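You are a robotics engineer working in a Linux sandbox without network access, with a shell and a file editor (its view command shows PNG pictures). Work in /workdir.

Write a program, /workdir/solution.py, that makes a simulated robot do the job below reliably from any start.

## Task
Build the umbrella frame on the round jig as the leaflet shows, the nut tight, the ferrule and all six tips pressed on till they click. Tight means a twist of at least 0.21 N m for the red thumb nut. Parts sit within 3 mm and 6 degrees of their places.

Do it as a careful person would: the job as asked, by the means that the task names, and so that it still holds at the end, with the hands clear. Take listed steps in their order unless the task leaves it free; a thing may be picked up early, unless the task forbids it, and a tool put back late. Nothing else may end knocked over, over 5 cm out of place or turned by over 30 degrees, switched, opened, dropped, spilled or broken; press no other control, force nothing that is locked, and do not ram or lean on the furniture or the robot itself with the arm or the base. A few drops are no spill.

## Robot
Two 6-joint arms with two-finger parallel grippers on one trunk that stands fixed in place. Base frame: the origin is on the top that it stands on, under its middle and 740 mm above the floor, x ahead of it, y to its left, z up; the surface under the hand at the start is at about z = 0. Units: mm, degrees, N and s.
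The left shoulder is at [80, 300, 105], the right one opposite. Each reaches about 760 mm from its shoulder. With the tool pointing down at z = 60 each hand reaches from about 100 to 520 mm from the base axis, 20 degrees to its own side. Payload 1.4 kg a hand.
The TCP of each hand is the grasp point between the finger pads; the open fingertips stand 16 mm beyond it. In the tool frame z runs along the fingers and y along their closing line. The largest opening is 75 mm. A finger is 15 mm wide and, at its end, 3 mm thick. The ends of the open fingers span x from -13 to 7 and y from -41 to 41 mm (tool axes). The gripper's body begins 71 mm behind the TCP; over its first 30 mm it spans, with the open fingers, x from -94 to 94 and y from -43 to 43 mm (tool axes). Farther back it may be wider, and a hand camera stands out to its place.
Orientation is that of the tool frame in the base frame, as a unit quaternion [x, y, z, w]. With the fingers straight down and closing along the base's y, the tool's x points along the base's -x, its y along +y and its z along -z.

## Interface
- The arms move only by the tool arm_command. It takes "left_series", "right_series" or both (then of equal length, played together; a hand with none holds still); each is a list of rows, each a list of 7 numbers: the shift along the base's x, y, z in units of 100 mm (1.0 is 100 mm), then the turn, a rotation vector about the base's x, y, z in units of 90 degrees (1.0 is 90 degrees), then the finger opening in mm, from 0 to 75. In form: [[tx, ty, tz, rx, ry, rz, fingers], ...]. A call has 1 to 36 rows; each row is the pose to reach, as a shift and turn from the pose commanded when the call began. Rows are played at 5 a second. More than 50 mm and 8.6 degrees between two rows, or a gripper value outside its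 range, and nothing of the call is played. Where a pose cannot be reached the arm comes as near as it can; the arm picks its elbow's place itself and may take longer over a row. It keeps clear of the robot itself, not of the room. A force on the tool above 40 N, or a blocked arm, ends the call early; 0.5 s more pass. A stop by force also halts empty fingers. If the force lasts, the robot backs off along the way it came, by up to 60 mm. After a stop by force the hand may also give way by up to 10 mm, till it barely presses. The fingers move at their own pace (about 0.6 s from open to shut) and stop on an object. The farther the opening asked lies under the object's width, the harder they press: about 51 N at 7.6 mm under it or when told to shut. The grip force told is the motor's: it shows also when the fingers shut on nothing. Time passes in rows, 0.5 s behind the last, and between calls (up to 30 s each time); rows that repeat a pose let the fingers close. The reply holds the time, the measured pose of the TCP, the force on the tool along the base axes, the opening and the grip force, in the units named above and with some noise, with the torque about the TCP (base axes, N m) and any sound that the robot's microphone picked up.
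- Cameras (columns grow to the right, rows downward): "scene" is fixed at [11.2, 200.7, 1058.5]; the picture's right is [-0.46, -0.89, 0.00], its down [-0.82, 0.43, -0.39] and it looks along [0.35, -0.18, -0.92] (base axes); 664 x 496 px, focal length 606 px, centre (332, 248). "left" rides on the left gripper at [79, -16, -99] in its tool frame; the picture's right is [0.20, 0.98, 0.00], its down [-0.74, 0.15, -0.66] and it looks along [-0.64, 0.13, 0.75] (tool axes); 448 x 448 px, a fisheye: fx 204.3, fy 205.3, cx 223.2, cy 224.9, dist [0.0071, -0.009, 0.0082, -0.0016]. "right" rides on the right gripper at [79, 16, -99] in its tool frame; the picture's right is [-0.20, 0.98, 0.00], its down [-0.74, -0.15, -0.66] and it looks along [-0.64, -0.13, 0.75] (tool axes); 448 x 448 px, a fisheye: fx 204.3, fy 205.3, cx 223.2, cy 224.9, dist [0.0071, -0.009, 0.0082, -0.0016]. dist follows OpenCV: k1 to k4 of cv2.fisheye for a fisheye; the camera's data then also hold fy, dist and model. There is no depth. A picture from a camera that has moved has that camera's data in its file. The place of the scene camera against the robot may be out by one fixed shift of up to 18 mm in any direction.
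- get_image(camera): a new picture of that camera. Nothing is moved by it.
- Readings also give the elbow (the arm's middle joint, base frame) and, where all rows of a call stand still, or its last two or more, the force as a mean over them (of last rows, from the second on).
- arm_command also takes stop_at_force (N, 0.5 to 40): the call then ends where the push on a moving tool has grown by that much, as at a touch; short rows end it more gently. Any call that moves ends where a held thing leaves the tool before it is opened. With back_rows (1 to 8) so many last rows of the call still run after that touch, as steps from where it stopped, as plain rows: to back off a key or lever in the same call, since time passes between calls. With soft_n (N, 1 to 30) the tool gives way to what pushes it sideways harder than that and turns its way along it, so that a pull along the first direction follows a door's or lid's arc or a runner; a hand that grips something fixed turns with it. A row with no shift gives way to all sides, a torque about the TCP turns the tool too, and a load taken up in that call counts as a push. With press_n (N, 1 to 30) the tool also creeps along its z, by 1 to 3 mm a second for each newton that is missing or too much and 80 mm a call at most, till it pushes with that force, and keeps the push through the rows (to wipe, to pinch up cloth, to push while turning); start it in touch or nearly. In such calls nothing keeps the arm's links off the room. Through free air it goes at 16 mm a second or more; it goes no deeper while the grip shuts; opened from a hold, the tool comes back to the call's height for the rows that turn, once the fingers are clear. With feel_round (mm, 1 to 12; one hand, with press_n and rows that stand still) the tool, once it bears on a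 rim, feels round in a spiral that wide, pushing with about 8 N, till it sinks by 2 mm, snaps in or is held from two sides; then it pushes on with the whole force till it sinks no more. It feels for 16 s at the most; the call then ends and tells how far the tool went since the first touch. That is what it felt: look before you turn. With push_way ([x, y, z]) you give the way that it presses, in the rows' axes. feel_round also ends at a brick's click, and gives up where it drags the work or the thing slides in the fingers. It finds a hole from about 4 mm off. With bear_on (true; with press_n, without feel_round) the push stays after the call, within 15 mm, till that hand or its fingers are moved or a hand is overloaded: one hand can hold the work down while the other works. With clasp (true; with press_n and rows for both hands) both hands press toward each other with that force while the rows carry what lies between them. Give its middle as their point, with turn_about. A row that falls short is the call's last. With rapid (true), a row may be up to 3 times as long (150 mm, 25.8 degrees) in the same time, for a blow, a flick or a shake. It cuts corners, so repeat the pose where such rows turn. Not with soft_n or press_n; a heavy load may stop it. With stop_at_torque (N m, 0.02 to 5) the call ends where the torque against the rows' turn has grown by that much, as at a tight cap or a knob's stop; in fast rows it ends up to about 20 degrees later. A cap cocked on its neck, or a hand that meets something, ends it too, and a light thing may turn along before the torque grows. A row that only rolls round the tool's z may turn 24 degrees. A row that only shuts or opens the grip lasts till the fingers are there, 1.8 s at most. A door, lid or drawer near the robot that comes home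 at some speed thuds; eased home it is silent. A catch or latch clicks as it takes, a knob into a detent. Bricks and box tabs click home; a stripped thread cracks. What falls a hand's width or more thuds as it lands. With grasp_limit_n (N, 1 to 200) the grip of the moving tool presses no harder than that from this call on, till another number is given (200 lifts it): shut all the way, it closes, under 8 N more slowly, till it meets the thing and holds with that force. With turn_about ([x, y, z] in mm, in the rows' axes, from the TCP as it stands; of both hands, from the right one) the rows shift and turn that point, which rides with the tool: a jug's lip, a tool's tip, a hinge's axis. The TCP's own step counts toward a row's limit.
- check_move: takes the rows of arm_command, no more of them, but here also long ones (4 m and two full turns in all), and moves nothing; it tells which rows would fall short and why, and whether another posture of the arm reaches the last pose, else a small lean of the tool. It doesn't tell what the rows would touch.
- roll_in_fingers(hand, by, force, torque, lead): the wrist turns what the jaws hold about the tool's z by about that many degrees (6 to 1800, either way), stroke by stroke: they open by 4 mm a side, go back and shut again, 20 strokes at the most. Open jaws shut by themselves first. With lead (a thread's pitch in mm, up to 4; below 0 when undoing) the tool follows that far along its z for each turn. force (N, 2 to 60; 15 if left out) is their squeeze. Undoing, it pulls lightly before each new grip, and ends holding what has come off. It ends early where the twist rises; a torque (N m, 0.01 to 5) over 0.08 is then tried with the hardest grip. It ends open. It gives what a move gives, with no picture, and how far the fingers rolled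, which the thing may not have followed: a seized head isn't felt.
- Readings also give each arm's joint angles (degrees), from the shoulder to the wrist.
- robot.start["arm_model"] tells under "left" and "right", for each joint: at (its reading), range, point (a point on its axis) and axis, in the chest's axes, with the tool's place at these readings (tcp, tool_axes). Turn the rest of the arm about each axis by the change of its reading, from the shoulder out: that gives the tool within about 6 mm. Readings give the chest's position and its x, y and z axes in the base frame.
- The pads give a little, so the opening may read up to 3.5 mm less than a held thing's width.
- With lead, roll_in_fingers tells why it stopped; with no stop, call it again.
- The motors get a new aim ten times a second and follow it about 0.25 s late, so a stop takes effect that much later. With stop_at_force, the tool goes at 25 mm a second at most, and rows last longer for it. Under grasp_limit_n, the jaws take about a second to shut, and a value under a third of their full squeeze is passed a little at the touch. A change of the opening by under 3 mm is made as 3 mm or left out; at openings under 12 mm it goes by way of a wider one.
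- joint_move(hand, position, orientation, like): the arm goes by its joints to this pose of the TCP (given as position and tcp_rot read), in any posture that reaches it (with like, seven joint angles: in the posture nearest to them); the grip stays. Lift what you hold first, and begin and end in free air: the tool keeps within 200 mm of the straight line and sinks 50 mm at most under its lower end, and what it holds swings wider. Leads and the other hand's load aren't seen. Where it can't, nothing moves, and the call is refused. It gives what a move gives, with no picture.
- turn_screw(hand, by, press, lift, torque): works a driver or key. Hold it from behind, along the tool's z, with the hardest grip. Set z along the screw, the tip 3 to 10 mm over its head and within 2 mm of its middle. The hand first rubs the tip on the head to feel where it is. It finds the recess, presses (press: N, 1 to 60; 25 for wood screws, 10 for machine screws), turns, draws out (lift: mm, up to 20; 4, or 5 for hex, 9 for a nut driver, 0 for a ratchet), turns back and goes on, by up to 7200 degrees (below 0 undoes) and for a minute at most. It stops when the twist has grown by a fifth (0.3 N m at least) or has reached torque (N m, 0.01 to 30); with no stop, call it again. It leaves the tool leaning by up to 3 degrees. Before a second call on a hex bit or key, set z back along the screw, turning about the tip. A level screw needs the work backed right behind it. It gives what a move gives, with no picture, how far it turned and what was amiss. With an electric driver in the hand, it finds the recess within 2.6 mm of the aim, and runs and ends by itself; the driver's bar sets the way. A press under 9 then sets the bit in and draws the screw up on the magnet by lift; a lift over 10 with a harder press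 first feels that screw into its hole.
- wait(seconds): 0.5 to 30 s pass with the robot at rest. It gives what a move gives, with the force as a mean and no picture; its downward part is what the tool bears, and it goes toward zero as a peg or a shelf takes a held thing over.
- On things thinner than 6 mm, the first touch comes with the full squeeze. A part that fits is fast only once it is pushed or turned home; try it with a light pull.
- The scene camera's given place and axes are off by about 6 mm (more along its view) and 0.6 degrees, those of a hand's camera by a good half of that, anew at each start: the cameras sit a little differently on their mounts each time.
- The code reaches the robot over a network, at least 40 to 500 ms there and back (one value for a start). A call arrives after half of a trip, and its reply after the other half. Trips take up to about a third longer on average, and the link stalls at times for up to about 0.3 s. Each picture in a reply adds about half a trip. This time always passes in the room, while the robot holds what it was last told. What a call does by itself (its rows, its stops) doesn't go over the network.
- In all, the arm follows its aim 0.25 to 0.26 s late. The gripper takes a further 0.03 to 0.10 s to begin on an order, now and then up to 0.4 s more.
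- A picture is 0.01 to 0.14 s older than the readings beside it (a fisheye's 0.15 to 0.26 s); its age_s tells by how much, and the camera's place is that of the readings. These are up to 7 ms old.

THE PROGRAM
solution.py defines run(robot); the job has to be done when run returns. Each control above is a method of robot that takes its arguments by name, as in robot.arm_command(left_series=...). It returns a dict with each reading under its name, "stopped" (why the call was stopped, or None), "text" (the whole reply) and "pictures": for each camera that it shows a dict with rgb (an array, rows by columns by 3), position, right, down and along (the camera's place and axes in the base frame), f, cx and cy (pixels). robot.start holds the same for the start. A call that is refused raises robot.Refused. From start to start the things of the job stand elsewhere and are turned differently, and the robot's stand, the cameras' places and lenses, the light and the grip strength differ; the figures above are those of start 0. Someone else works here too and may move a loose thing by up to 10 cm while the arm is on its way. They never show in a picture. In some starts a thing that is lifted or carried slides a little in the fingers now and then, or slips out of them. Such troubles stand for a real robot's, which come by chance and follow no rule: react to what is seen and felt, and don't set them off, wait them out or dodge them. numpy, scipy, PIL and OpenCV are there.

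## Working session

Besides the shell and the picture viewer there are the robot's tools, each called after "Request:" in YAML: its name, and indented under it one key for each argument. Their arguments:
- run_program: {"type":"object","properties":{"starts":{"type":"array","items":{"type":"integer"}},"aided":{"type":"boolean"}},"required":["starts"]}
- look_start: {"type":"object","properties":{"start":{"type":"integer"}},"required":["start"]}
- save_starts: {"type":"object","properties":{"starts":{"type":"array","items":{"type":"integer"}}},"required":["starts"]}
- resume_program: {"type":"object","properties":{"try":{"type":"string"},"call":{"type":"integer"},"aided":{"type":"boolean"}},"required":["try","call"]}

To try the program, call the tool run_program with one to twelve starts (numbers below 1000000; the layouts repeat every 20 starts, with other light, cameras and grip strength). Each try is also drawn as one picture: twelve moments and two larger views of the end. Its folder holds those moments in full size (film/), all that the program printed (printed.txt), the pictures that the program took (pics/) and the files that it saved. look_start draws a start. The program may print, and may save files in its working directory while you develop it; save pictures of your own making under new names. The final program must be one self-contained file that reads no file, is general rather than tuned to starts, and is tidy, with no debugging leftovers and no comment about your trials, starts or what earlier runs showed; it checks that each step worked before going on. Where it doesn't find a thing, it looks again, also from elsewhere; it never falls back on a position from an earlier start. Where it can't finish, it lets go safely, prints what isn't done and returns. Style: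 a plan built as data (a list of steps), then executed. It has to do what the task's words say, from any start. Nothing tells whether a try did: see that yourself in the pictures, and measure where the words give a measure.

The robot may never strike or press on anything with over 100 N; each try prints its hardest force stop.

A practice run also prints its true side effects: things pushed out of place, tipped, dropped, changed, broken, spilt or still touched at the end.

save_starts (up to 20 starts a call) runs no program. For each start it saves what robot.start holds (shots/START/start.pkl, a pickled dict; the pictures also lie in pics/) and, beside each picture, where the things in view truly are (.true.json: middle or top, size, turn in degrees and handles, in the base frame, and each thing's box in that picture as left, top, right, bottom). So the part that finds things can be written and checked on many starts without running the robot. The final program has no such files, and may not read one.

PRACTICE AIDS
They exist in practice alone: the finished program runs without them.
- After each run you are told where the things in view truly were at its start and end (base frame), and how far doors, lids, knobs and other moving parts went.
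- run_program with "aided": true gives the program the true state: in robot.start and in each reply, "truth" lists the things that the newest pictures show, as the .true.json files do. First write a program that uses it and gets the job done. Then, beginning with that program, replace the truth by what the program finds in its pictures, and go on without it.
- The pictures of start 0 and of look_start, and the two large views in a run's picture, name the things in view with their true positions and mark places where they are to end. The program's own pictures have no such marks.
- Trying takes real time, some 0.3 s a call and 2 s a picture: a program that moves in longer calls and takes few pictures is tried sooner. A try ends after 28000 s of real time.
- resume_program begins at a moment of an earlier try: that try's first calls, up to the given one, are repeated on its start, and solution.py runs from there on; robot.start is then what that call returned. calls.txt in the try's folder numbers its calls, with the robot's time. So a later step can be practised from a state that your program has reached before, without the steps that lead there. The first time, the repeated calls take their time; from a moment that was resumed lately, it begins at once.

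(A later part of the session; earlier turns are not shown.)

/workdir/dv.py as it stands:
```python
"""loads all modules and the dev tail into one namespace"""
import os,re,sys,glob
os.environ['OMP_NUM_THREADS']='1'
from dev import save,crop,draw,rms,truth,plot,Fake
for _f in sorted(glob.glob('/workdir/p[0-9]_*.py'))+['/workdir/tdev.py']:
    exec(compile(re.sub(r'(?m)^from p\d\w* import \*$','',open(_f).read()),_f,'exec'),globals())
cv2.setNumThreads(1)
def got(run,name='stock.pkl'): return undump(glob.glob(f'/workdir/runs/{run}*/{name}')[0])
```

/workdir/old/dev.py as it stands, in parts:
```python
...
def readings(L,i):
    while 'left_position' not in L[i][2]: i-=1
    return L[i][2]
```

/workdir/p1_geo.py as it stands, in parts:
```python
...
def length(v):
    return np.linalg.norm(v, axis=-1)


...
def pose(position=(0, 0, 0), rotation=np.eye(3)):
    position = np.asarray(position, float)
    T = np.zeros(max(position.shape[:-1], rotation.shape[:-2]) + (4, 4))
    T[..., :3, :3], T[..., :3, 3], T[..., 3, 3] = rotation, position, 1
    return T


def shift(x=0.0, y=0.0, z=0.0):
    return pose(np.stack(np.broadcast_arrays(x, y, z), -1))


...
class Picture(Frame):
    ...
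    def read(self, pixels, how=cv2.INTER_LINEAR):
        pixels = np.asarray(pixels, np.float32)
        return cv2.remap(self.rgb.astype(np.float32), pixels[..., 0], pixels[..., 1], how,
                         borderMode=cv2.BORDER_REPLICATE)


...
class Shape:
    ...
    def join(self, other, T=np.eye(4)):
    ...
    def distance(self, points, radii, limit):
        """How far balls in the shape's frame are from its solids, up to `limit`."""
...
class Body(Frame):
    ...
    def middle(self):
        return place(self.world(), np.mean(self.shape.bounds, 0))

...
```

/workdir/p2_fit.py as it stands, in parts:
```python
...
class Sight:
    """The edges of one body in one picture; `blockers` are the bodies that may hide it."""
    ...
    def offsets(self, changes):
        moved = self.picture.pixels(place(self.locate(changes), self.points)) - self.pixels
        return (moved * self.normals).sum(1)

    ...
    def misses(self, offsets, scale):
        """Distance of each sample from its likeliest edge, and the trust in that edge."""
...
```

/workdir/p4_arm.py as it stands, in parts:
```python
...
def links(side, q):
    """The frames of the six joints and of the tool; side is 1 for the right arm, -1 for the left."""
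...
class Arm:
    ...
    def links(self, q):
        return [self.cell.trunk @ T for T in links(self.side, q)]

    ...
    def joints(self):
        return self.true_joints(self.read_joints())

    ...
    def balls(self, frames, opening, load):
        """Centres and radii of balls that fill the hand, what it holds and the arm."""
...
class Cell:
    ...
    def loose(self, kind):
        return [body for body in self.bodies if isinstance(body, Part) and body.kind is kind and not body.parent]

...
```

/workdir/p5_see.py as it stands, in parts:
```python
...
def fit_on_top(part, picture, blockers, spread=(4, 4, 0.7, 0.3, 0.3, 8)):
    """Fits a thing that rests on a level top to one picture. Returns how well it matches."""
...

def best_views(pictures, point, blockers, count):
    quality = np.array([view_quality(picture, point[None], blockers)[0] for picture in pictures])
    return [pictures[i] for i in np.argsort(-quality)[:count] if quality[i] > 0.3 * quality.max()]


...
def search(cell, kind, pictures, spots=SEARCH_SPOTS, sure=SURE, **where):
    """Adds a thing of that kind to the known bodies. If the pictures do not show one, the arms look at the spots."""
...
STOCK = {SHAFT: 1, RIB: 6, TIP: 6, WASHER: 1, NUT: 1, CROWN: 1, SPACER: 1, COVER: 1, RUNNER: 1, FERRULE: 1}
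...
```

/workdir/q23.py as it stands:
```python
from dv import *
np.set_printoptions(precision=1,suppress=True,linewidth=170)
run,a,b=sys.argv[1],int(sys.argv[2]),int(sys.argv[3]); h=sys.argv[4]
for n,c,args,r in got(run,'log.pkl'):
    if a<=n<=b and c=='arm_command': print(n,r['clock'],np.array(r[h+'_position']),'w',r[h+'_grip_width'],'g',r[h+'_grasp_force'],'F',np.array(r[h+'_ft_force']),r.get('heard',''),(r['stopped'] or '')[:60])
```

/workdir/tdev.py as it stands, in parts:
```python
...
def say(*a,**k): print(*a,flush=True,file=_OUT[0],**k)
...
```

View /workdir/v/a.png

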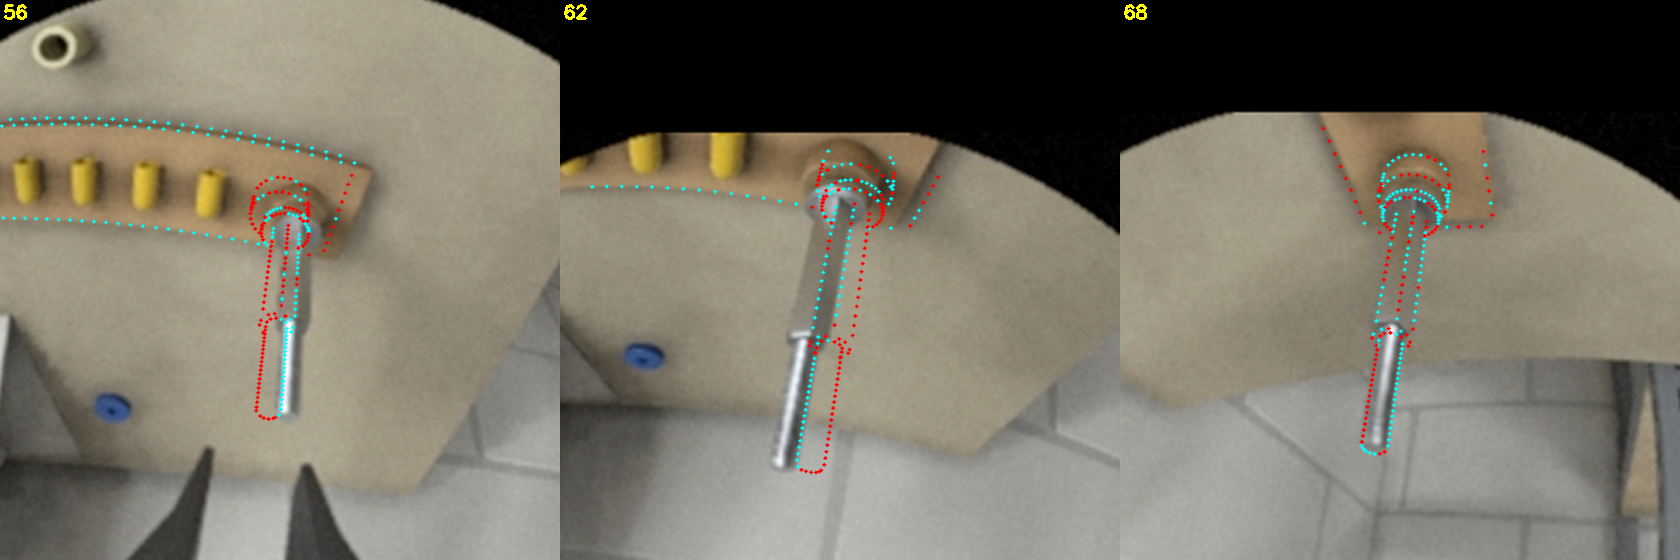

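```bash
cd /workdir; cat runs/04[3-9]_start*/printed.txt | grep -v "^real\|built" | sed 's/[0-9.]\+/N/g' | sort | uniq -c | sort -rn | head -40; echo; grep -h SLID runs/049*/say.txt | head -50; awk '/^DONE tip 5/,/^DONE tip 6/' runs/049_start64/say.txt | cut -c1-150
```

```text
     15 last ['look round'] real N cpu N
      5 tip N: no grip serves for the tip N
      5 standing clear: no clear way for the left arm
      4 crown: no clear way for the left arm
      3 tip N: the tip is not where it was seen
      2 shaft: the shaft is not where it was seen
      2 rib N: the right arm was stopped: row N (row N: the arm would meet the other arm; short by N mm and N degrees)
      2 crown: the crown is not where it was seen
      2 Traceback (most recent call last):
      2 N
      2   File "solutionNpy", line N, in travel
      2   File "solutionNpy", line N, in route
      2   File "solutionNpy", line N, in park
      2     selfNmove(selfNrows_through(selfNcellNroute(self, q)))
      2     raise Setback(f"no clear way for the {armNname} arm")
      2                                 ~~~~~~~~~~~~~~~^^^^^^^^^
      2 
      1 tip N: what the tip goes on is out of its place
      1 tip N: the tip does not go on
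      1 tip N: the left arm was stopped: stopped in row N (left hand): the arm was blocked; the commanded pose is now the measured one
      1 tip N: the left arm was stopped: stopped in row N (left hand): the arm was blocked (hand on something outside); the commanded pose is now the measured one
      1 spacer: the spacer is not where it was seen
      1 runner: the right arm was stopped: row N (row N: the arm would meet the other arm; short by N mm and N degrees)
      1 room for the ribs: the ferrule is not where it was seen
      1 nut: the nut is not where it was seen
      1 last ['tip N'] real N cpu N ('ferrule home', N, 'the ferrule did not click') ('tip N', N, 'the tip N did not click') ('tip N', N, 'the left arm was stopped: row N (row N: joint N at its end (N is at ') ('tip N', N, 'the left arm was stopped: stopped in row N (left hand): the held thing') ('tip N', N, 'the tip N did not click')
      1 last ['spacer'] real N cpu N ('crown', N, "the right arm was stopped: row N (row N: the arm would meet the robot'") ('crown', N, "the right arm was stopped: row N (row N: the arm would meet the robot'") ('crown', N, "the right arm was stopped: row N (row N: the arm would meet the robot'") ('crown', N, "the right arm was stopped: row N (row N: the arm would meet the robot'")
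      1 last ['runner'] real N cpu N ('spacer', N, 'the left arm was stopped: stopped in row N (left hand): the force on t') ('spacer', N, 'the left arm was stopped: stopped in row N (left hand): the force on t') ('spacer', N, 'the left arm was stopped: stopped in row N (left hand): the force on t') ('spacer', N, 'the left arm was stopped: stopped in row N (left hand): the force on t')
      1 last ['ribs straight'] real N cpu N ('ferrule home', N, 'the ferrule did not click') ('tip N', N, 'the tip N did not click')
      1 last ['ribs straight'] real N cpu N ('ferrule home', N, 'the ferrule did not click') ('ferrule home', N, 'the ferrule did not click') ('tip N', N, 'the tip N did not click') ('tip N', N, 'the tip N did not click') ('tip N', N, 'the tip N did not click')
      1 last ['ribs straight'] real N cpu N ('ferrule home', N, 'the ferrule did not click') ('ferrule home', N, 'the ferrule did not click') ('tip N', N, 'the tip N did not click') ('tip N', N, 'the tip N did not click')
      1 last ['ribs straight'] real N cpu N
      1 last ['rib N'] real N cpu N ('spacer', N, 'the spacer is not where it was seen') ('rib N', N, "the right arm was stopped: row N (row N: the arm would meet the robot'") ('rib N', N, "the right arm was stopped: row N (row N: the arm would meet the robot'") ('rib N', N, "the right arm was stopped: row N (row N: the arm would meet the robot'") ('rib N', N, "the right arm was stopped: row N (row N: the arm would meet the robot'")
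      1 last ['rib N'] real N cpu N ('rib N', N, 'the rib does not go on') ('rib N', N, 'the rib does not go on') ('rib N', N, 'the rib does not go on') ('rib N', N, 'the rib does not go on')
      1 last ['look round'] real N cpu N ('look round', N, 'the right arm was stopped: row N (row N: joint N at its end (N is at t')
      1 last ['crown'] real N cpu N ('room for the ribs', N, 'the ferrule is not where it was seen') ('room for the ribs', N, 'the ferrule is not where it was seen') ('room for the ribs', N, 'the ferrule is not where it was seen') ('room for the ribs', N, 'the ferrule is not where it was seen')
      1 crown: the right arm was stopped: row N (row N: the arm would meet the robot's body; short by N mm and N degrees)
      1 crown: the right arm was stopped: row N (row N: the arm would meet the other arm; short by N mm and N degrees)
      1 crown: the left arm was stopped: row N (row N: joint N at its end (N is at the shoulder); short by N mm and N degrees)
      1 Not done: tip N, ribs straight

  SLID [-1.8  0.2 -2.4 -0.1  2.2  0.4] 0.64 0.79
  SLID [-3.2  0.4 -0.3  0.3 -0.6  0.7] 0.67 0.80
  SLID [-1.8  0.2 -1.1 -0.  -1.1  0.1] 0.69 0.82
  SLID [-0.9  0.3 -2.7 -0.   3.  -0.1] 0.70 0.84
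  SLID [ 3.4  0.2  1.8 -0.  -1.3 -0.1] 0.60 0.92
  SLID [-0.6 -0.4 -1.1  0.  11.2 -0.2] 0.53 0.85
  SLID [ 4.1 -0.6  5.7  0.2  0.5 -0.5] 0.28 0.88
  SLID [-1.8 -0.3 -0.8  0.1 -0.8 -0.2] 0.71 0.83
  SLID [-2.5 -0.1 -2.2  0.   1.7 -0. ] 0.50 0.97
  SLID [ 6.8 -0.5 -3.2 -0.   0.8 -0.5] 0.61 0.92
  SLID [-1.9  0.2 -1.7 -0.  -0.6  0.2] 0.66 0.80
  SLID [-2.5  0.5  0.3  0.   0.5  0.3] 0.68 0.92
  SLID [ 1.4 -0.2 -7.2  0.3 -0.7  0. ] 0.53 0.86
  SLID [-3.2  0.  -0.9 -0.  -0.   0. ] 0.68 0.79
  SLID [ 1.1 -0.1 -2.7  0.   3.3 -0.2] 0.66 0.88
  SLID [-3.  -0.4  0.6  0.1  0.5 -0.3] 0.53 0.98
  SLID [ 2.7  0.2 -6.9 -0.  -2.1  0. ] 0.67 0.74
  SLID [ 0.2 -0.5 -3.9  0.1  0.9 -0.4] 0.45 0.98
  SLID [-3.1 -0.1  0.3 -0.1 -0.1 -0. ] 0.70 0.76
  SLID [ 1.   0.   1.1 -0.   0.1 -0.1] 0.77 0.83
  SLID [ 3.   0.1  0.5 -0.   0.2  0. ] 0.69 0.82
  SLID [-2.4 -0.4  1.3  0.   0.4 -0.3] 0.68 0.92
DONE tip 5 752 1428.5
take tip left 754 match 0.84 [ 0.4 -2.8 -1.1 -2.5 -0.  -0. ]
  top 1.2 [2.0, 0.6, 4.3]
  miss [ 1.  -0.  -0.1] width 10.0 F [-1.2, 0.5, 0.6]
  set down [-0.   0.1  0.2  0.  -0.  -0.1] [0.2, -0.9, 2.0]
take tip right 770 match 0.82 [-0.1 -0.  -0.2 -0.1 -0.   0. ]
  top 1.7 [0.3, -0.9, 2.6]
  miss [ 0.9  0.5 -2.9] width 10.9 F [0.4, 0.9, 0.8]
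  witness 80 0.89 -> 0.30 6 [25. 58. 31. 71. 63. 77.] [-31.  86. 127.]
  first tilt 60 [-0. 30. 94. 23. 37. 44.]
  SLID [-0.6 -0.4 -1.1  0.  11.2 -0.2] 0.53 0.85
  watch 781 93 92 98 98 0 95 0 0 90 91 [ 4.8 -2.1 18.4 -8.7  4.2 -0.8] inhand [-0.2 -0.3  1.  -2.3] 
  watch 784 89 85 82 97 0 93 0 0 91 89 [-0.4  0.3  3.3 -2.4  1.6 -0.2] inhand [-0.5 -0.3  0.8  0.4] 
  enter [-0.3  0.2 -3.5 -1.6  0.7 -0.3] [2.9, -1.7, 1.4] ['snap']
  watch 787 89 88 74 94 0 92 0 0 94 91 [-0.1 -0.5 -3.7 -1.2  0.6 -0.2] inhand [-0.3 -0.2  0.6  0.2] 
  4.0 788 0.7 0.3 0.2 [ 1.  0.  0.  3. -4. -0.] F 3.9 0.8 [] 
  6.0 789 3.2 1.1 0.3 [ 1.  0.  0.  4. -5. -1.] F 10.4 1.6 [] 
  8.0 790 4.5 1.3 0.4 [ 2.  0.  1.  6. -7. -0.] F 8.5 0.4 [] 
  10.0 791 5.8 2.6 0.6 [ 3.  0.  1.  7. -8. -0.] F 10.0 0.7 [] 
  12.0 792 7.5 2.8 0.6 [  3.   0.   1.   8. -10.  -1.] F 12.9 0.8 [] 
  14.0 793 9.4 1.6 0.8 [  4.   0.   1.   9. -12.  -1.] F 12.7 1.2 [] 
  16.0 794 10.8 2.9 0.5 [  4.   1.   2.  11. -13.  -0.] F 15.9 1.2 [] 
  18.0 795 12.4 2.4 0.8 [  5.   1.   2.  12. -15.  -1.] F 18.3 0.5 [] 
  watch 799 90 88 83 97 0 94 0 0 89 93 [-0.1 -3.5  3.3  1.8  0.5 -0.6] inhand [-0.6 -0.2  0.7  0.5] 
  watch 802 93 85 82 100 0 91 0 0 89 90 [ 1.1 -1.4  4.8  0.4 -0.  -0.4] inhand [-0.3 -0.2  0.5  0.3] 
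  enter [-0.7  0.5 -4.7  0.2 -0.7  0.1] [1.7, -0.4, -0.4] []
  watch 806 93 79 74 98 0 90 0 0 90 92 [-0.5 -0.8 -2.5  0.5 -1.4  1.5] inhand [-0.2 -0.2  0.3  0.3] 
  4.0 807 0.8 0.8 0.5 [ 1.  0. -0.  3. -4. -1.] F 7.3 1.0 [] 
  6.0 808 2.5 0.8 0.4 [ 1.  0.  0.  4. -5. -1.] F 4.7 1.7 [] 
  8.0 809 4.0 0.9 0.4 [ 2.  0.  1.  6. -7. -0.] F 12.7 2.4 [] 
  10.0 810 5.7 1.6 0.5 [ 3.  0.  1.  7. -8. -1.] F 10.2 1.4 [] 
  12.0 811 7.1 2.3 0.7 [  3.   0.   1.   8. -10.  -1.] F 12.5 0.7 [] 
  14.0 812 8.5 2.2 0.8 [  4.   1.   1.   9. -12.  -1.] F 13.3 1.7 [] 
  16.0 813 10.4 2.3 0.9 [  4.   1.   1.  11. -14.  -1.] F 15.6 2.0 [] 
  watch 818 93 88 79 98 0 88 0 0 89 92 [ 0.3 -2.8  5.4  1.6  0.  -1.6] inhand [-0.7 -0.3  0.7  0.8] 
  watch 822 90 75 83 98 0 91 0 0 88 93 [-1.2 -0.1  3.4  0.3 -0.5 -0.1] inhand [ 0.1 -0.2  0.   0.3] 
  enter [-0.5 -0.1 -1.6  1.  -0.7 -0. ] [2.4, -0.6, -0.3] []
  watch 826 86 84 78 91 0 96 0 0 93 92 [ 0.6  0.6  1.3  2.4 -2.  -0. ] inhand [-0.4 -0.3  1.1 -1.8] 
  watch 829 86 89 82 98 0 92 0 0 91 93 [-0.5 -0.3  2.3 -0.7  0.2 -0. ] inhand [-0.2 -0.3  0.7 -1. ] 
  enter [-1.7 -1.2 -4.7 -0.  -0.6 -0.2] [4.0, -1.8, -0.7] []
  watch 832 92 66 71 100 0 97 0 0 89 92 [-0.9 -1.3 -2.9 -2.5  0.2  1.5] inhand [-0.2 -0.2  0.1  1.1] 
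  4.0 833 0.8 1.1 0.5 [ 1.  0.  0.  3. -4. -0.] F 0.3 1.2 [] 
  6.0 834 3.2 0.8 0.4 [ 1.  0.  0.  4. -5. -1.] F 6.4 0.9 [] 
  8.0 835 4.5 2.2 0.2 [ 2.  0.  1.  5. -6. -0.] F 7.8 0.6 [] 
  10.0 836 5.7 2.7 0.3 [ 3.  0.  1.  7. -8. -0.] F 11.3 3.6 [] 
  12.0 837 7.4 3.4 0.4 [  3.   1.   2.   8. -10.  -0.] F 13.2 0.9 [] 
  14.0 838 10.3 3.8 1.2 [  4.   1.   1.   9. -12.  -1.] F 11.2 2.3 [] 
  16.0 839 12.0 3.0 1.1 [  4.   1.   2.  10. -14.  -1.] F 14.8 1.4 [] 
  18.0 840 13.0 3.3 1.3 [  5.   1.   2.  11. -15.  -1.] F 18.2 1.3 [] 
  watch 844 79 81 73 95 0 85 0 0 92 92 [ 0.3 -1.1  0.   3.2 -1.4  0.1] inhand [ 0.2 -0.2  0.4 -1.6] 
  enter [-0.4 -0.2 -5.4  0.5 -0.6  0.1] [2.4, -1.7, 1.6] []
  watch 848 92 66 81 99 0 95 0 0 86 92 [-1.  -1.  -2.7 -1.8  0.1 -0.5] inhand [-0.2 -0.2  0.3  0.6] 
  4.0 849 1.7 1.2 0.3 [ 1.  0.  0.  3. -3. -0.] F 3.1 1.1 [] 
  6.0 850 4.6 1.3 0.5 [ 1.  0.  0.  4. -5. -1.] F 5.4 0.5 [] 
  8.0 851 5.8 2.3 0.3 [ 2.  0.  1.  6. -6. -0.] F 7.2 0.5 [] 
  10.0 852 6.9 1.6 0.4 [ 3.  0.  1.  8. -8. -1.] F 11.5 0.7 [] 
  12.0 853 8.3 2.1 0.6 [  3.   0.   1.   9. -10.  -1.] F 11.5 1.4 [] 
  14.0 854 11.2 3.5 1.0 [  4.   1.   2.   9. -11.  -1.] F 16.1 0.4 [] 
  16.0 855 12.8 3.2 0.9 [  4.   1.   2.  11. -13.  -1.] F 15.9 1.6 [] 
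  18.0 856 14.0 3.5 1.2 [  5.   1.   2.  12. -15.  -1.] F 19.0 1.1 [] 
  watch 860 88 65 77 94 0 92 0 0 90 91 [0.1 1.1 2.  0.2 0.4 0.4] inhand [-0.7 -0.3  1.   0.6] 
  enter [-2.7 -0.6 -1.8  0.9 -1.   0.4] [2.7, -1.4, 1.1] []
  watch 864 73 89 80 92 0 43 0 0 90 92 [-2.1 -1.2 -2.3  3.2 -1.7 -1.6] inhand [-0.3 -0.3  0.9 -1.2] 
  4.0 865 -3.3 1.4 1.1 [ 1.  0.  1.  3. -4. -0.] F 4.9 1.0 [] 
  6.0 866 -2.3 1.5 0.9 [ 2.  0.  1.  5. -6. -0.] F 6.9 0.9 [] 
  8.0 867 -1.4 1.5 0.6 [ 2.  0.  1.  6. -7. -0.] F 8.1 0.9 [] 
  watch 871 93 82 75 98 0 97 0 0 88 92 [-0.9  1.3  4.9 -1.  -0.5  2. ] inhand [-0.  -0.2  0.3 -0.8] 
  enter [-1.1  0.9 -0.5  1.2 -1.1 -0.2] [3.4, -1.2, -0.1] []
  watch 875 83 89 78 90 0 95 0 0 88 91 [-0.8  1.3  0.1  1.3 -0.8 -2.1] inhand [-0.3 -0.3  0.8 -1.1] 
  watch 878 89 73 80 98 0 94 0 0 89 93 [-0.9 -2.2  2.9 -1.9  1.1 -0. ] inhand [-0.5 -0.2  0.3  1.5] 
  enter [-0.7 -0.5 -4.   0.7 -0.8  0.2] [2.6, -1.2, 0.7] []
  watch 883 82 79 76 98 0 97 0 0 87 92 [-0.5 -0.8 -3.1  3.2 -3.   2.2] inhand [ 0.1 -0.3  0.5 -1.3] 
  4.0 884 0.1 1.8 0.2 [ 1.  0.  1.  3. -4. -0.] F 10.2 1.8 [] 
  6.0 885 1.1 1.4 0.1 [ 1.  0.  1.  4. -5. -0.] F 6.4 0.3 [] 
  8.0 886 2.5 1.2 0.4 [ 2.  0.  1.  4. -7.  0.] F 7.7 0.8 [] 
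  10.0 887 5.0 1.3 0.7 [ 2.  0.  2.  6. -8. -0.] F 9.7 0.7 [] 
  12.0 888 6.2 3.2 0.6 [  3.   0.   2.   8. -10.  -0.] F 14.4 0.4 [] 
  14.0 889 7.9 2.3 0.7 [  4.   0.   2.   9. -12.  -0.] F 14.5 1.2 [] 
  16.0 890 9.5 3.0 1.0 [  4.   0.   2.  10. -14.  -1.] F 14.5 2.2 [] 
SETBACK tip 6 891 the tip does not go on
  set down [-1.2  0.4 -0.5 -0.1  0.1  0.2] [1.7, 2.7, 4.0]
take tip right 908 match 0.87 [ 0.1  1.  -2.2 -0.7 -0.   0. ]
  top 0.1 [1.1, 2.2, 2.6]
  miss [-0.5 -0.1  0.2] width 10.0 F [-0.4, -0.7, 0.9]
  witness 80 0.91 -> 0.32 25 [ 35.  29.  67.  50.  38. -82.] [-18. 157.  76.]
  first tilt 59 [ 1. 33. 88. 29. 36. 40.]
  watch 921 94 93 84 91 0 89 0 0 91 96 [ 8.  -1.  14.7 -1.   1.1 -1.6] inhand [-0.  -0.8  0.4  0.7] 
  watch 924 92 96 84 94 0 88 0 0 90 95 [-1.1 -0.1  4.   0.2  0.4 -1.7] inhand [ 0.2 -0.6 -0.   0.8] 
  enter [-0.2 -0.9 -4.7  0.3 -0.7 -0.1] [1.8, -0.6, 0.2] []
  watch 930 86 97 86 93 41 93 0 0 89 96 [-0.3  0.1 -2.9 -0.2 -1.9  1.5] inhand [ 0.9 -0.6 -0.5 -0. ] 
  4.0 931 0.8 1.2 0.2 [ 1.  0.  0.  2. -3.  0.] F 4.1 1.0 [] 
  6.0 932 4.4 1.4 0.6 [ 1.  0.  1.  4. -4.  0.] F 6.8 0.5 [] 
  8.0 933 6.4 1.2 0.5 [ 2.  0.  1.  6. -5. -0.] F 10.0 0.7 [] 
  10.0 934 11.8 2.7 1.5 [ 3.  0.  1.  6. -7. -0.] F 6.3 1.4 ['snap'] 
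  after 938 0.94 54 [-0.3 -0.1 -0.  -0.3 -0.4 -0. ]
DONE tip 6 939 1761.6
```

```bash
cd /workdir; cat q29.py; grep -B4 SETBACK runs/049_start64/say.txt | head -8 | cut -c1-160; grep -B4 "SETBACK rib" runs/049_start70/say.txt | cut -c1-160;  grep -B4 "SETBACK" runs/049_start66/say.txt | cut -c1-160
```

```text
from dv import *
np.set_printoptions(precision=1,suppress=True,linewidth=190)
for run in sys.argv[1:]:
  for f in sorted(glob.glob(f'runs/{run}/fail*.pkl')):
    st=undump(f); cell=st['cell']; t=cell.readings['text']
    if 'other arm' not in t: continue
    L,R=cell.arms
    out=[]
    for a in (L,R):
        c,r,n=a.balls(a.links(a.goal[None]),a.opening,None); out.append((c[0],r,n))
    d=length(out[0][0][:,None]-out[1][0])-out[0][1][:,None]-out[1][1]
    print(f,L.goal,R.goal,L.hand.pose[:3,3],R.hand.pose[:3,3])
    for k in np.argsort(d,None)[:4]:
        i,j=np.unravel_index(k,d.shape); print('  %.1f'%d[i,j],i,out[0][1][i],place(inverse(L.hand.pose),out[0][0][i]),j,out[1][1][j],place(inverse(R.hand.pose),out[1][0][j]))
  watch 231 86 87 100 95 61 93 96 91 [ 0.1  0.3  4.2  0.1 -0.3 -0. ] inhand [ 0.3 -0.4 -0.3  0.5] 
  enter [-0.1 -0.  -8.4  0.3 -0.2 -0.1] [0.4, 1.1, -0.2] []
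  watch 234 7 100 100 96 63 91 93 91 [-0.4  0.7 -8.7  0.3  0.1 -0.6] inhand [-0.1 -0.   0.1  0.4] 
  home [-1.3  0.4 -0.4  0.1  0.3 -0.7] [1.3, -1.0, 1.7] []
SETBACK rib 3 237 the right arm was stopped: row 4 (row 4: the arm would meet the other arm; short by 5.0 mm and 0.0 degrees)
--
  home [-0.8 -0.8  0.2  0.2  0.  -0.1] [1.5, -1.1, 1.1] []
  after 374 0.89 56 [-0.6 -0.3 -0.4 -0.1 -0.5  0. ]
  watch 240 89 92 100 99 78 93 96 95 [-0.8 -0.2  3.4  0.2 -0.2  0.2] inhand [ 1.1  0.  -0.2 -0.3] 
  enter [ 0.4 -0.2 -7.7 -0.2 -0.1  0.1] [0.2, 0.8, 0.8] []
  watch 245 79 96 100 94 78 91 98 94 [-0.6 -0.2 -7.7 -0.2  0.1  0.1] inhand [ 1.4  0.1 -0.1 -0.2] 
  home [-0.7 -0.4  0.2 -0.3  0.1  0.1] [0.5, 0.3, 3.3] []
SETBACK rib 3 248 the right arm was stopped: row 4 (row 4: the arm would meet the other arm; short by 6.0 mm and 0.0 degrees)
  home [ 1.8 -0.3  0.1 -0.   1.  -0. ] [0.8, 0.6, 2.8] []
  after 129 0.83 53 [ 0.1  0.2 -0.3 -0.1 -0.2  0. ]
DONE spacer 130 268.1
take crown right 132 match 0.95 [ 1.8  2.2  1.3 -0.1 -0.  -0.1]
SETBACK crown 134 the right arm was stopped: row 3 (row 3: the arm would meet the robot's body; short by 4.0 mm and 0.0 degrees)
```

```bash
cd /workdir; python3 q29.py 049_start64 049_start70; python3 q23.py 049_start64 228 242 right | cut -c1-170;  python3 - <<'E'
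from dv import *
np.set_printoptions(precision=1,suppress=True,linewidth=190)
st=got('049_start66','fail134.pkl'); cell=st['cell']; a=cell.right
print(cell.readings['text'][:700]); print(a.goal,a.joints(),a.hand.pose[:3,3])
c,r,n=a.balls(a.links(a.goal[None]),a.opening,None); c=c[0]
for name,b in ('stand',cell.stand),('reserve',cell.reserve):
    d=b.shape.distance(c,r,99); k=np.argsort(d)[:4]; print(name,d[k],k,n,r[k],c[k])
E
sed -n 120,161p p3_models.py
```

```text
runs/049_start64/fail237.pkl [ 29.7  43.2  45.8  66.6  47.1 -16.5] [ 61.4  22.6  77.3  81.6 107.3 -85.8] [434.8 -31.1 164.4] [314.1 -24.4 146.8]
  46.6 124 42.0 [  70.8 -120.8 -258.1] 120 36.0 [ -45.6  -39.4 -169.3]
  54.0 123 42.0 [ 106.9 -144.  -271.7] 120 36.0 [ -45.6  -39.4 -169.3]
  55.0 125 42.0 [  34.7  -97.5 -244.6] 120 36.0 [ -45.6  -39.4 -169.3]
  60.4 106 11.48 [-25.8 -43.7 -45.7] 33 19.0 [  81.    16.5 -104.3]
runs/049_start70/fail248.pkl [ 32.4  38.7  58.4  79.5  68.9 -13.1] [ 66.7  16.8  83.8  80.4 101.4 -83.9] [378.4  43.1 115.6] [263.4 -18.6 145.3]
  58.8 124 42.0 [  97.3  -62.8 -249.5] 120 36.0 [ -47.4  -39.4 -168.7]
  61.8 123 42.0 [ 139.9  -74.9 -257.8] 120 36.0 [ -47.4  -39.4 -168.7]
  65.4 132 46.0 [ 198.3  -72.4 -217.2] 120 36.0 [ -47.4  -39.4 -168.7]
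  70.1 125 42.0 [  54.8  -50.6 -241.2] 120 36.0 [ -47.4  -39.4 -168.7]
229 447.1 [315.6 -17.7 137.9] w 4.9 g 59.3 F [ 0.3 -1.2  1.6]  
232 450.1 [316.  -17.4 125.2] w 4.9 g 59.2 F [ 0.4  1.1 -0.2]  
235 453.2 [317.  -17.5 124.4] w 4.9 g 59.7 F [ 1.3 -1.   1.7]  
236 454.6 [316.7 -17.9 123.2] w 17.9 g 0.0 F [-0.9  0.3  1.1]  
237 456.0 [315.7 -18.2 148.6] w 17.9 g 0.1 F [ 1.9  2.4 -0.7]  
238 459.6 [316.1 -18.1 148.5] w 17.9 g 0.1 F [-1.5 -0.7 -0.2]  
239 464.2 [303.7 -28.6 152.4] w 17.9 g 0.0 F [1.2 1.4 0.9]  
241 467.2 [337.5  11.1 146.9] w 17.9 g 0.1 F [-0.9 -2.1 -1.3]  
clock: 275.7
left_position: [279.9, 368.0, 266.3]
left_tcp_rot: [-0.127, 0.963, 0.048, 0.232]
left_ft_force: [0.8, -0.6, 1.2]
left_moment: [0.0, -0.08, 0.05]
left_grip_width: 49.7
left_grasp_force: 0.0
left_joint angles: [-15.8, -15.6, 0.0, 85.5, 82.6, 91.6, -1.2]
left_elbow: [10.8, 285.9, 359.1]
right_position: [121.1, 181.9, 36.4]
right_tcp_rot: [0.777, -0.563, -0.208, -0.189]
right_ft_force: [-0.3, 0.2, 0.6]
right_moment: [0.01, 0.03, -0.02]
right_grip_width: 63.7
right_grasp_force: 0.0
right_joint angles: [81.1, 30.4, 0.0, 89.3, 29.4, 79.1, -23.9]
right_elbow: [83.9, -148.0, 333.1]
right hand out of reach, approached as far as the arm can: row 3 (row 3: the arm would meet the robot's bod
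[ 78.5  31.5  89.8  30.8  78.1 -20.1] [ 78.5  31.3  89.7  31.1  78.1 -20.3] [136.8 168.4  26.5]
stand [-29.   12.2  13.   14.6] [128  37  39 129] 119 [46.   1.4  1.4 46. ] [[  69.6 -249.7  157. ]
 [ 101.3  173.4   14.7]
 [ 101.8  170.6   13. ]
 [  74.2 -224.2  199.7]]
reserve [-59.  -16.3   2.4   3.8] [128 129  77  85] 119 [46.  46.   4.7  6.3] [[  69.6 -249.7  157. ]
 [  74.2 -224.2  199.7]
 [  96.9  177.9   51.9]
 [  95.1  178.6   62.9]]
FINGER_BACK = np.array([(16, -6, 0), (14, -7, 0.1), (7, -13.6, 0.2), (0, -19.5, 0.2), (-8, -27, 0.8),
                        (-18, -35.8, 1.4), (-30, -46.5, 2.1), (-55, -88, 3), (-71, -92, 3)])


def finger_edges(opening, s):
    """A finger's outer front, back and inner front edges."""
    return (np.array([(6, s * (opening / 2 + y), z) for z, y in FINGER_THICKNESS]),
            np.array([(x, s * (opening / 2 + y), z) for z, x, y in FINGER_BACK]),
            np.array([(6, s * opening / 2, z) for z, _ in FINGER_THICKNESS]))


@functools.lru_cache(None)
def hand_shape(opening):
    hand = Shape().solid(corners((-94, 7), (-50, 50), (-85, -69)))
    for s, part in itertools.product((1, -1), (slice(0, 4), slice(3, 6), slice(5, 7), slice(6, 9))):
        hand.solid(np.concatenate([edge[part] for edge in finger_edges(opening, s)]))
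    return hand


def finger_outlines(opening):
    outlines = Shape()
    for s in (1, -1):
        front, back, inner = finger_edges(opening, s)
        for a, b in zip(front[1:7], front[2:8]):
            outlines.line(a, b, X, s * Y, 5)
        for a, b in zip(back[1:6], back[2:7]):
            outlines.line(a, b, -s * Y, -X, 4)
        outlines.line(inner[0], front[0], X, Z, 2)
    return outlines


@functools.lru_cache(None)
def hand_balls(side, opening):
    """Balls (x, y, z, radius) that fill the hand."""
    balls = [(-44, 0, z, 33) for z in (-105, -135, -165)]
    balls += [(x, y, -80, 13) for x in np.linspace(-85, -3, 6) for y in np.linspace(-34, 34, 5)]
    balls += [(80, 16 * side, -102, 19), (52, 11 * side, -118, 13), (26, 6 * side, -124, 13), (0, 0, -128, 13)]
    for z, count in (14.6, 4), (10.5, 4), (5.5, 4), (0, 4), (-7, 4), (-15, 4), (-24, 4), (-35, 4), (-48, 4), (-62, 5):
        r = np.interp(-z, -FINGER_THICKNESS[:, 0], FINGER_THICKNESS[:, 1]) / 2
        back = np.interp(-z, -FINGER_BACK[:, 0], FINGER_BACK[:, 1])
        balls += [(x, s * (opening / 2 + r), z, r) for x in np.linspace(back + r, 6 - r, count) for s in (1, -1)]
    return np.array(balls, float)
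```

```bash
cd /workdir; grep -l "held thing" runs/*/printed.txt runs/*/say.txt 2>/dev/null; grep -h "held thing\|not show in the hand" runs/*/say.txt | cut -c1-200 | head; grep -n "def distance" -A22 p1_geo.py; grep -n "bounds" p1_geo.py; grep -n "^class Frame" -A50 p1_geo.py
```

```text
runs/021_start0/printed.txt
runs/045_start41/printed.txt
runs/045_start41/say.txt
SETBACK tip 2 682 the left arm was stopped: stopped in row 4 (left hand): the held thing left the tool; the commanded pose is now the measured one
327:    def distance(self, points, radii, limit):
328-        """How far balls in the shape's frame are from its solids, up to `limit`."""
329-        gaps = np.full(len(points), float(limit))
330-        low, high = self.bounds
331-        index = np.flatnonzero(np.maximum(low - points, points - high).max(1) < radii + limit)
332-        points, radii = points[index], radii[index]
333-        for planes, middle, radius in self.bevelled if len(index) else ():
334-            near = ((points - middle) ** 2).sum(1) < (radii + radius + limit) ** 2
335-            gap = (points[near] @ planes[:, :3].T + planes[:, 3]).max(1) - radii[near]
336-            gaps[index[near]] = np.minimum(gaps[index[near]], gap)
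337-        return gaps
338-
339-
340-class Body(Frame):
341-    """A shape at a pose."""
342-
343-    def __init__(self, shape, pose, parent=None):
344-        super().__init__(pose, parent)
345-        self.shape = shape
346-
347-    def middle(self):
348-        return place(self.world(), np.mean(self.shape.bounds, 0))
349-
273:    def bounds(self):
330:        low, high = self.bounds
348:        return place(self.world(), np.mean(self.shape.bounds, 0))
352:        return length(np.subtract(*self.shape.bounds)) / 2
101:class Frame:
102-    """A pose, in the base frame or in a parent frame; measurements start from the `expected` one."""
103-
104-    def __init__(self, pose, parent=None):
105-        self.pose, self.expected, self.parent = pose, pose, parent
106-
107-    def chain(self):
108-        return [self] + (self.parent.chain() if self.parent else [])
109-
110-    def world(self, changes=()):
111-        T = self.pose @ changes[self] if self in changes else self.pose
112-        return self.parent.world(changes) @ T if self.parent else T
113-
114-    def hang(self, parent):
115-        """Gives the frame another parent without moving it."""
116-        T = self.world()
117-        self.pose, self.parent = inverse(parent.world()) @ T if parent else T, parent
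118-
119-
120-# ---------------------------------------------------------------- pictures
121-
122-def camera_pose(data):
123-    u, _, v = np.linalg.svd(np.array([data["right"], data["down"], data["along"]], float).T)
124-    return pose(data["position"], u @ v)
125-
126-
127-class Picture(Frame):
128-    """A picture with its lens; `hand` is the hand that carried the camera, as it stood then."""
129-
130-    def __init__(self, data, pose, hand=None):
131-        super().__init__(pose, hand)
132-        self.rgb = np.asarray(data["rgb"])
133-        self.focal = np.array([data["f"], data.get("fy", data["f"])], float)
134-        self.centre = np.array([data["cx"], data["cy"]], float)
135-        self.dist = data.get("dist")
136-
137-    def copy(self, pose, parent):
138-        twin = copy.copy(self)
139-        twin.pose, twin.parent = pose, parent
140-        return twin
141-
142-    def _bend(self, angle):
143-        a, k = angle * angle, self.dist
144-        return 1 + a * (k[0] + a * (k[1] + a * (k[2] + a * k[3])))
145-
146-    def pixels(self, points):
147-        """Pixels of points in the camera's frame."""
148-        if self.dist is None:
149-            return points[..., :2] / np.maximum(points[..., 2:], 1e-3) * self.focal + self.centre
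150-        r = np.hypot(points[..., 0], points[..., 1]) + 1e-9
151-        angle = np.minimum(np.arctan2(r, points[..., 2]), 1.5)
```

```bash
cd /workdir; python3 - <<'E'
import re
s=open('p5_see.py').read()
s=s.replace('''def best_views(''','''AROUND = sorted(itertools.product(range(-12, 13, 6), repeat=2), key=length)


def find_on_top(part, picture, blockers):
    """Measures a resting part from close by; where that matches poorly, starting from places around it, too."""
    known, tries = part.pose, []
    for offset in AROUND:
        part.pose = shift(*offset) @ known
        match = fit_on_top(part, picture, blockers, (3, 3, min(part.radius / 15, 2), 0.3, 0.3, 3))
        tries.append((match - 0.005 * length(offset), part.pose))
        if match > 0.8:
            break
    match, T = max(tries, key=lambda entry: entry[0])
    part.pose = T if match > 0.5 else known
    return match > 0.5


def best_views(''',1)
open('p5_see.py','w').write(s)
E
cat > q42.py <<'E'
from dv import *
np.set_printoptions(precision=1,suppress=True,linewidth=190)
K={k.name:k for k in STOCK}
for run in sys.argv[1:]:
    P={p.call:p for p in got(run,'pics.pkl')}; last=None
    for l in open(glob.glob(f'runs/{run}/say.txt')[0]):
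        w=l.split()
        if w[0]=='DONE': last=''.join(w[1:-2])+'.pkl'
        if w[0]=='take' and last:
            if float(w[5])<0.8:
                cell=got(run,last)['cell']; p=P[int(w[3])]; parts=cell.loose(K[w[1]])
                part=min(parts,key=lambda b:length((b.middle()-p.parent.pose[:3,3])[:2])); k=part.pose; m0=part.middle()
                a=fit_on_top(part,p,cell.bodies,(3,3,min(part.radius/15,2),.3,.3,3)); ma=part.middle(); part.pose=k
                t=time.time(); ok=find_on_top(part,p,cell.bodies); t=time.time()-t
                s=Sight(p,part,[*p.robot,*cell.bodies]); s.search({},2); s.misses(s.offsets({}),0.8)
                print(run,w[1],w[3],w[5],'%.2f'%a,ma-m0,'->',ok,'%.2f'%s.match,part.middle()-m0,'%.1fs'%t,'***' if length(part.middle()-ma)>1.5 else '')
            last=None
E
timeout 550 python3 q42.py $(cd runs; ls -d 049_start* 048_start*)
```

```text
048_start51 tip 581 0.79 0.79 [-1.  -1.5 -0.4] -> True 0.77 [-1.  -1.5 -0.4] 0.0s 
048_start51 tip 644 0.72 0.72 [ 2.8  4.8 -0. ] -> True 0.98 [ 5.8  4.9 -0.1] 0.1s ***
048_start53 shaft 52 0.79 0.79 [-1.9 -3.3  0.4] -> True 0.79 [-1.9 -3.3  0.4] 0.5s 
048_start53 spacer 100 0.70 0.70 [ 2.6  1.8 -0.1] -> True 0.70 [ 2.6  1.8 -0.1] 0.2s 
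048_start53 tip 739 0.74 0.74 [-2.2 -2.9 -0.5] -> True 0.74 [-2.2 -2.9 -0.5] 0.3s 
048_start54 shaft 52 0.72 0.72 [ 1.3 -0.3  1.4] -> True 0.72 [ 1.3 -0.3  1.4] 0.8s 
048_start55 shaft 52 0.70 0.70 [-2.3 -1.6 -0.1] -> True 0.70 [-2.3 -1.6 -0.1] 0.6s 
048_start56 spacer 115 0.00 0.00 [-0.1  0.   0. ] -> False 0.00 [0. 0. 0.] 0.3s 
048_start56 tip 551 0.49 0.49 [-0.1  1.  -0.1] -> True 0.84 [-4.3  0.5 -0.1] 0.0s ***
048_start57 shaft 52 0.66 0.66 [ 0.5 -0.1  0.2] -> True 0.65 [ 0.5 -0.1  0.2] 0.4s 
048_start58 spacer 115 0.76 0.76 [-0.6  0.3  0. ] -> True 0.84 [ 1.1  1.5 -1.2] 0.1s ***
048_start59 shaft 52 0.61 0.61 [0.7 0.6 0.4] -> True 0.62 [0.7 0.6 0.4] 0.4s 
048_start59 spacer 109 0.65 0.65 [ 1.1  2.  -0.2] -> True 0.65 [ 1.1  2.  -0.2] 0.2s 
048_start60 shaft 78 0.62 0.62 [2.4 0.2 0.4] -> True 0.61 [2.4 0.2 0.4] 0.4s 
048_start60 crown 158 0.13 0.13 [-1.2 -2.3 -0. ] -> False 0.07 [0. 0. 0.] 0.3s ***
048_start60 ferrule 547 0.50 0.50 [ 1.4  0.2 -0. ] -> True 1.00 [-1.8  3.2  0.2] 0.0s ***
048_start60 tip 623 0.72 0.72 [ 0.6  0.3 -0.2] -> True 0.74 [ 0.6  0.3 -0.2] 0.3s 
049_start61 tip 631 0.74 0.74 [ 0.4 -0.1 -0.3] -> True 0.74 [ 0.4 -0.1 -0.3] 0.5s 
049_start62 shaft 52 0.77 0.77 [-1.7 -1.1  0.6] -> True 0.77 [-1.7 -1.1  0.6] 0.5s 
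049_start62 tip 595 0.69 0.69 [ 1.3  0.5 -0.1] -> True 0.96 [-5.  -1.   0.3] 0.0s ***
049_start63 spacer 100 0.51 0.51 [-0.8  0.3 -0.2] -> True 0.77 [-2.8 -2.3 -0.9] 0.3s ***
049_start63 tip 601 0.72 0.72 [ 0.1 -0.4 -0.2] -> True 0.72 [ 0.1 -0.4 -0.2] 0.3s 
049_start63 tip 630 0.64 0.64 [-0.3 -1.  -0.4] -> True 0.87 [ 0.4 -0.6 -1. ] 0.0s 
049_start63 tip 664 0.78 0.78 [ 0.2 -2.2 -0.1] -> True 0.88 [ 0.2 -2.9 -0.1] 0.0s 
049_start64 shaft 52 0.70 0.70 [-0.2 -2.6  1.1] -> True 0.80 [ 2.6 -2.8 -1.3] 0.2s ***
049_start64 nut 378 0.00 0.00 [0. 0. 0.] -> False 0.00 [0. 0. 0.] 0.4s 
049_start66 rib 235 0.79 0.79 [ 0.2  0.4 -0.3] -> True 0.79 [ 0.2  0.4 -0.3] 0.5s 
049_start66 tip 555 0.74 0.74 [-1.4 -2.  -0.3] -> True 0.74 [-1.4 -2.  -0.3] 0.4s 
049_start68 shaft 56 0.47 0.47 [1.2 3.4 1. ] -> True 0.72 [1.2 9.2 1.5] 0.4s ***
049_start68 spacer 125 0.74 0.74 [-0.6  1.2 -0.6] -> True 0.74 [-0.6  1.2 -0.6] 0.2s 
049_start68 crown 155 0.10 0.10 [ 0.4 -0.4  0.3] -> False 0.08 [0. 0. 0.] 0.3s 
049_start69 shaft 52 0.70 0.70 [ 0.2 -1.1  0.5] -> True 0.69 [ 0.2 -1.1  0.5] 0.3s 
049_start70 tip 565 0.70 0.70 [-0.3 -2.8 -0.3] -> True 0.71 [-0.3 -2.8 -0.3] 0.3s 
049_start70 tip 595 0.65 0.65 [-3.5 -0.9 -0.4] -> True 0.72 [-3.  -1.4 -0. ] 0.5s 
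049_start75 shaft 52 0.79 0.79 [-2.  -1.4 -0.3] -> True 0.79 [-2.  -1.4 -0.3] 0.9s 
049_start75 tip 579 0.55 0.55 [0.9 0.4 0. ] -> True 0.97 [ 5.1 -2.3  0. ] 0.1s ***
049_start77 shaft 54 0.69 0.69 [-1.3  1.  -0.2] -> True 0.68 [-1.3  1.  -0.2] 0.7s 
049_start77 spacer 106 0.73 0.73 [-2.8 -0.5 -0.8] -> True 0.73 [-2.8 -0.5 -0.8] 0.3s 
049_start77 nut 165 0.75 0.75 [-0.7 -1.6 -0. ] -> True 0.75 [-0.7 -1.6 -0. ] 0.3s 
049_start77 tip 560 0.63 0.63 [-0.9 -0.3 -0. ] -> True 0.89 [ 0.7 -1.3 -0.4] 0.0s ***
049_start77 tip 603 0.26 0.26 [ 0.3 -0.1 -0. ] -> True 0.98 [-15.8   1.1  -0.9] 0.1s ***
049_start77 tip 681 0.58 0.58 [-1.9 -2.2 -0.3] -> True 0.77 [-6.5 -2.4 -0.5] 0.2s ***
049_start77 tip 737 0.32 0.32 [2.1 1.3 0.3] -> True 0.73 [9.5 0.8 0.3] 0.3s ***
```

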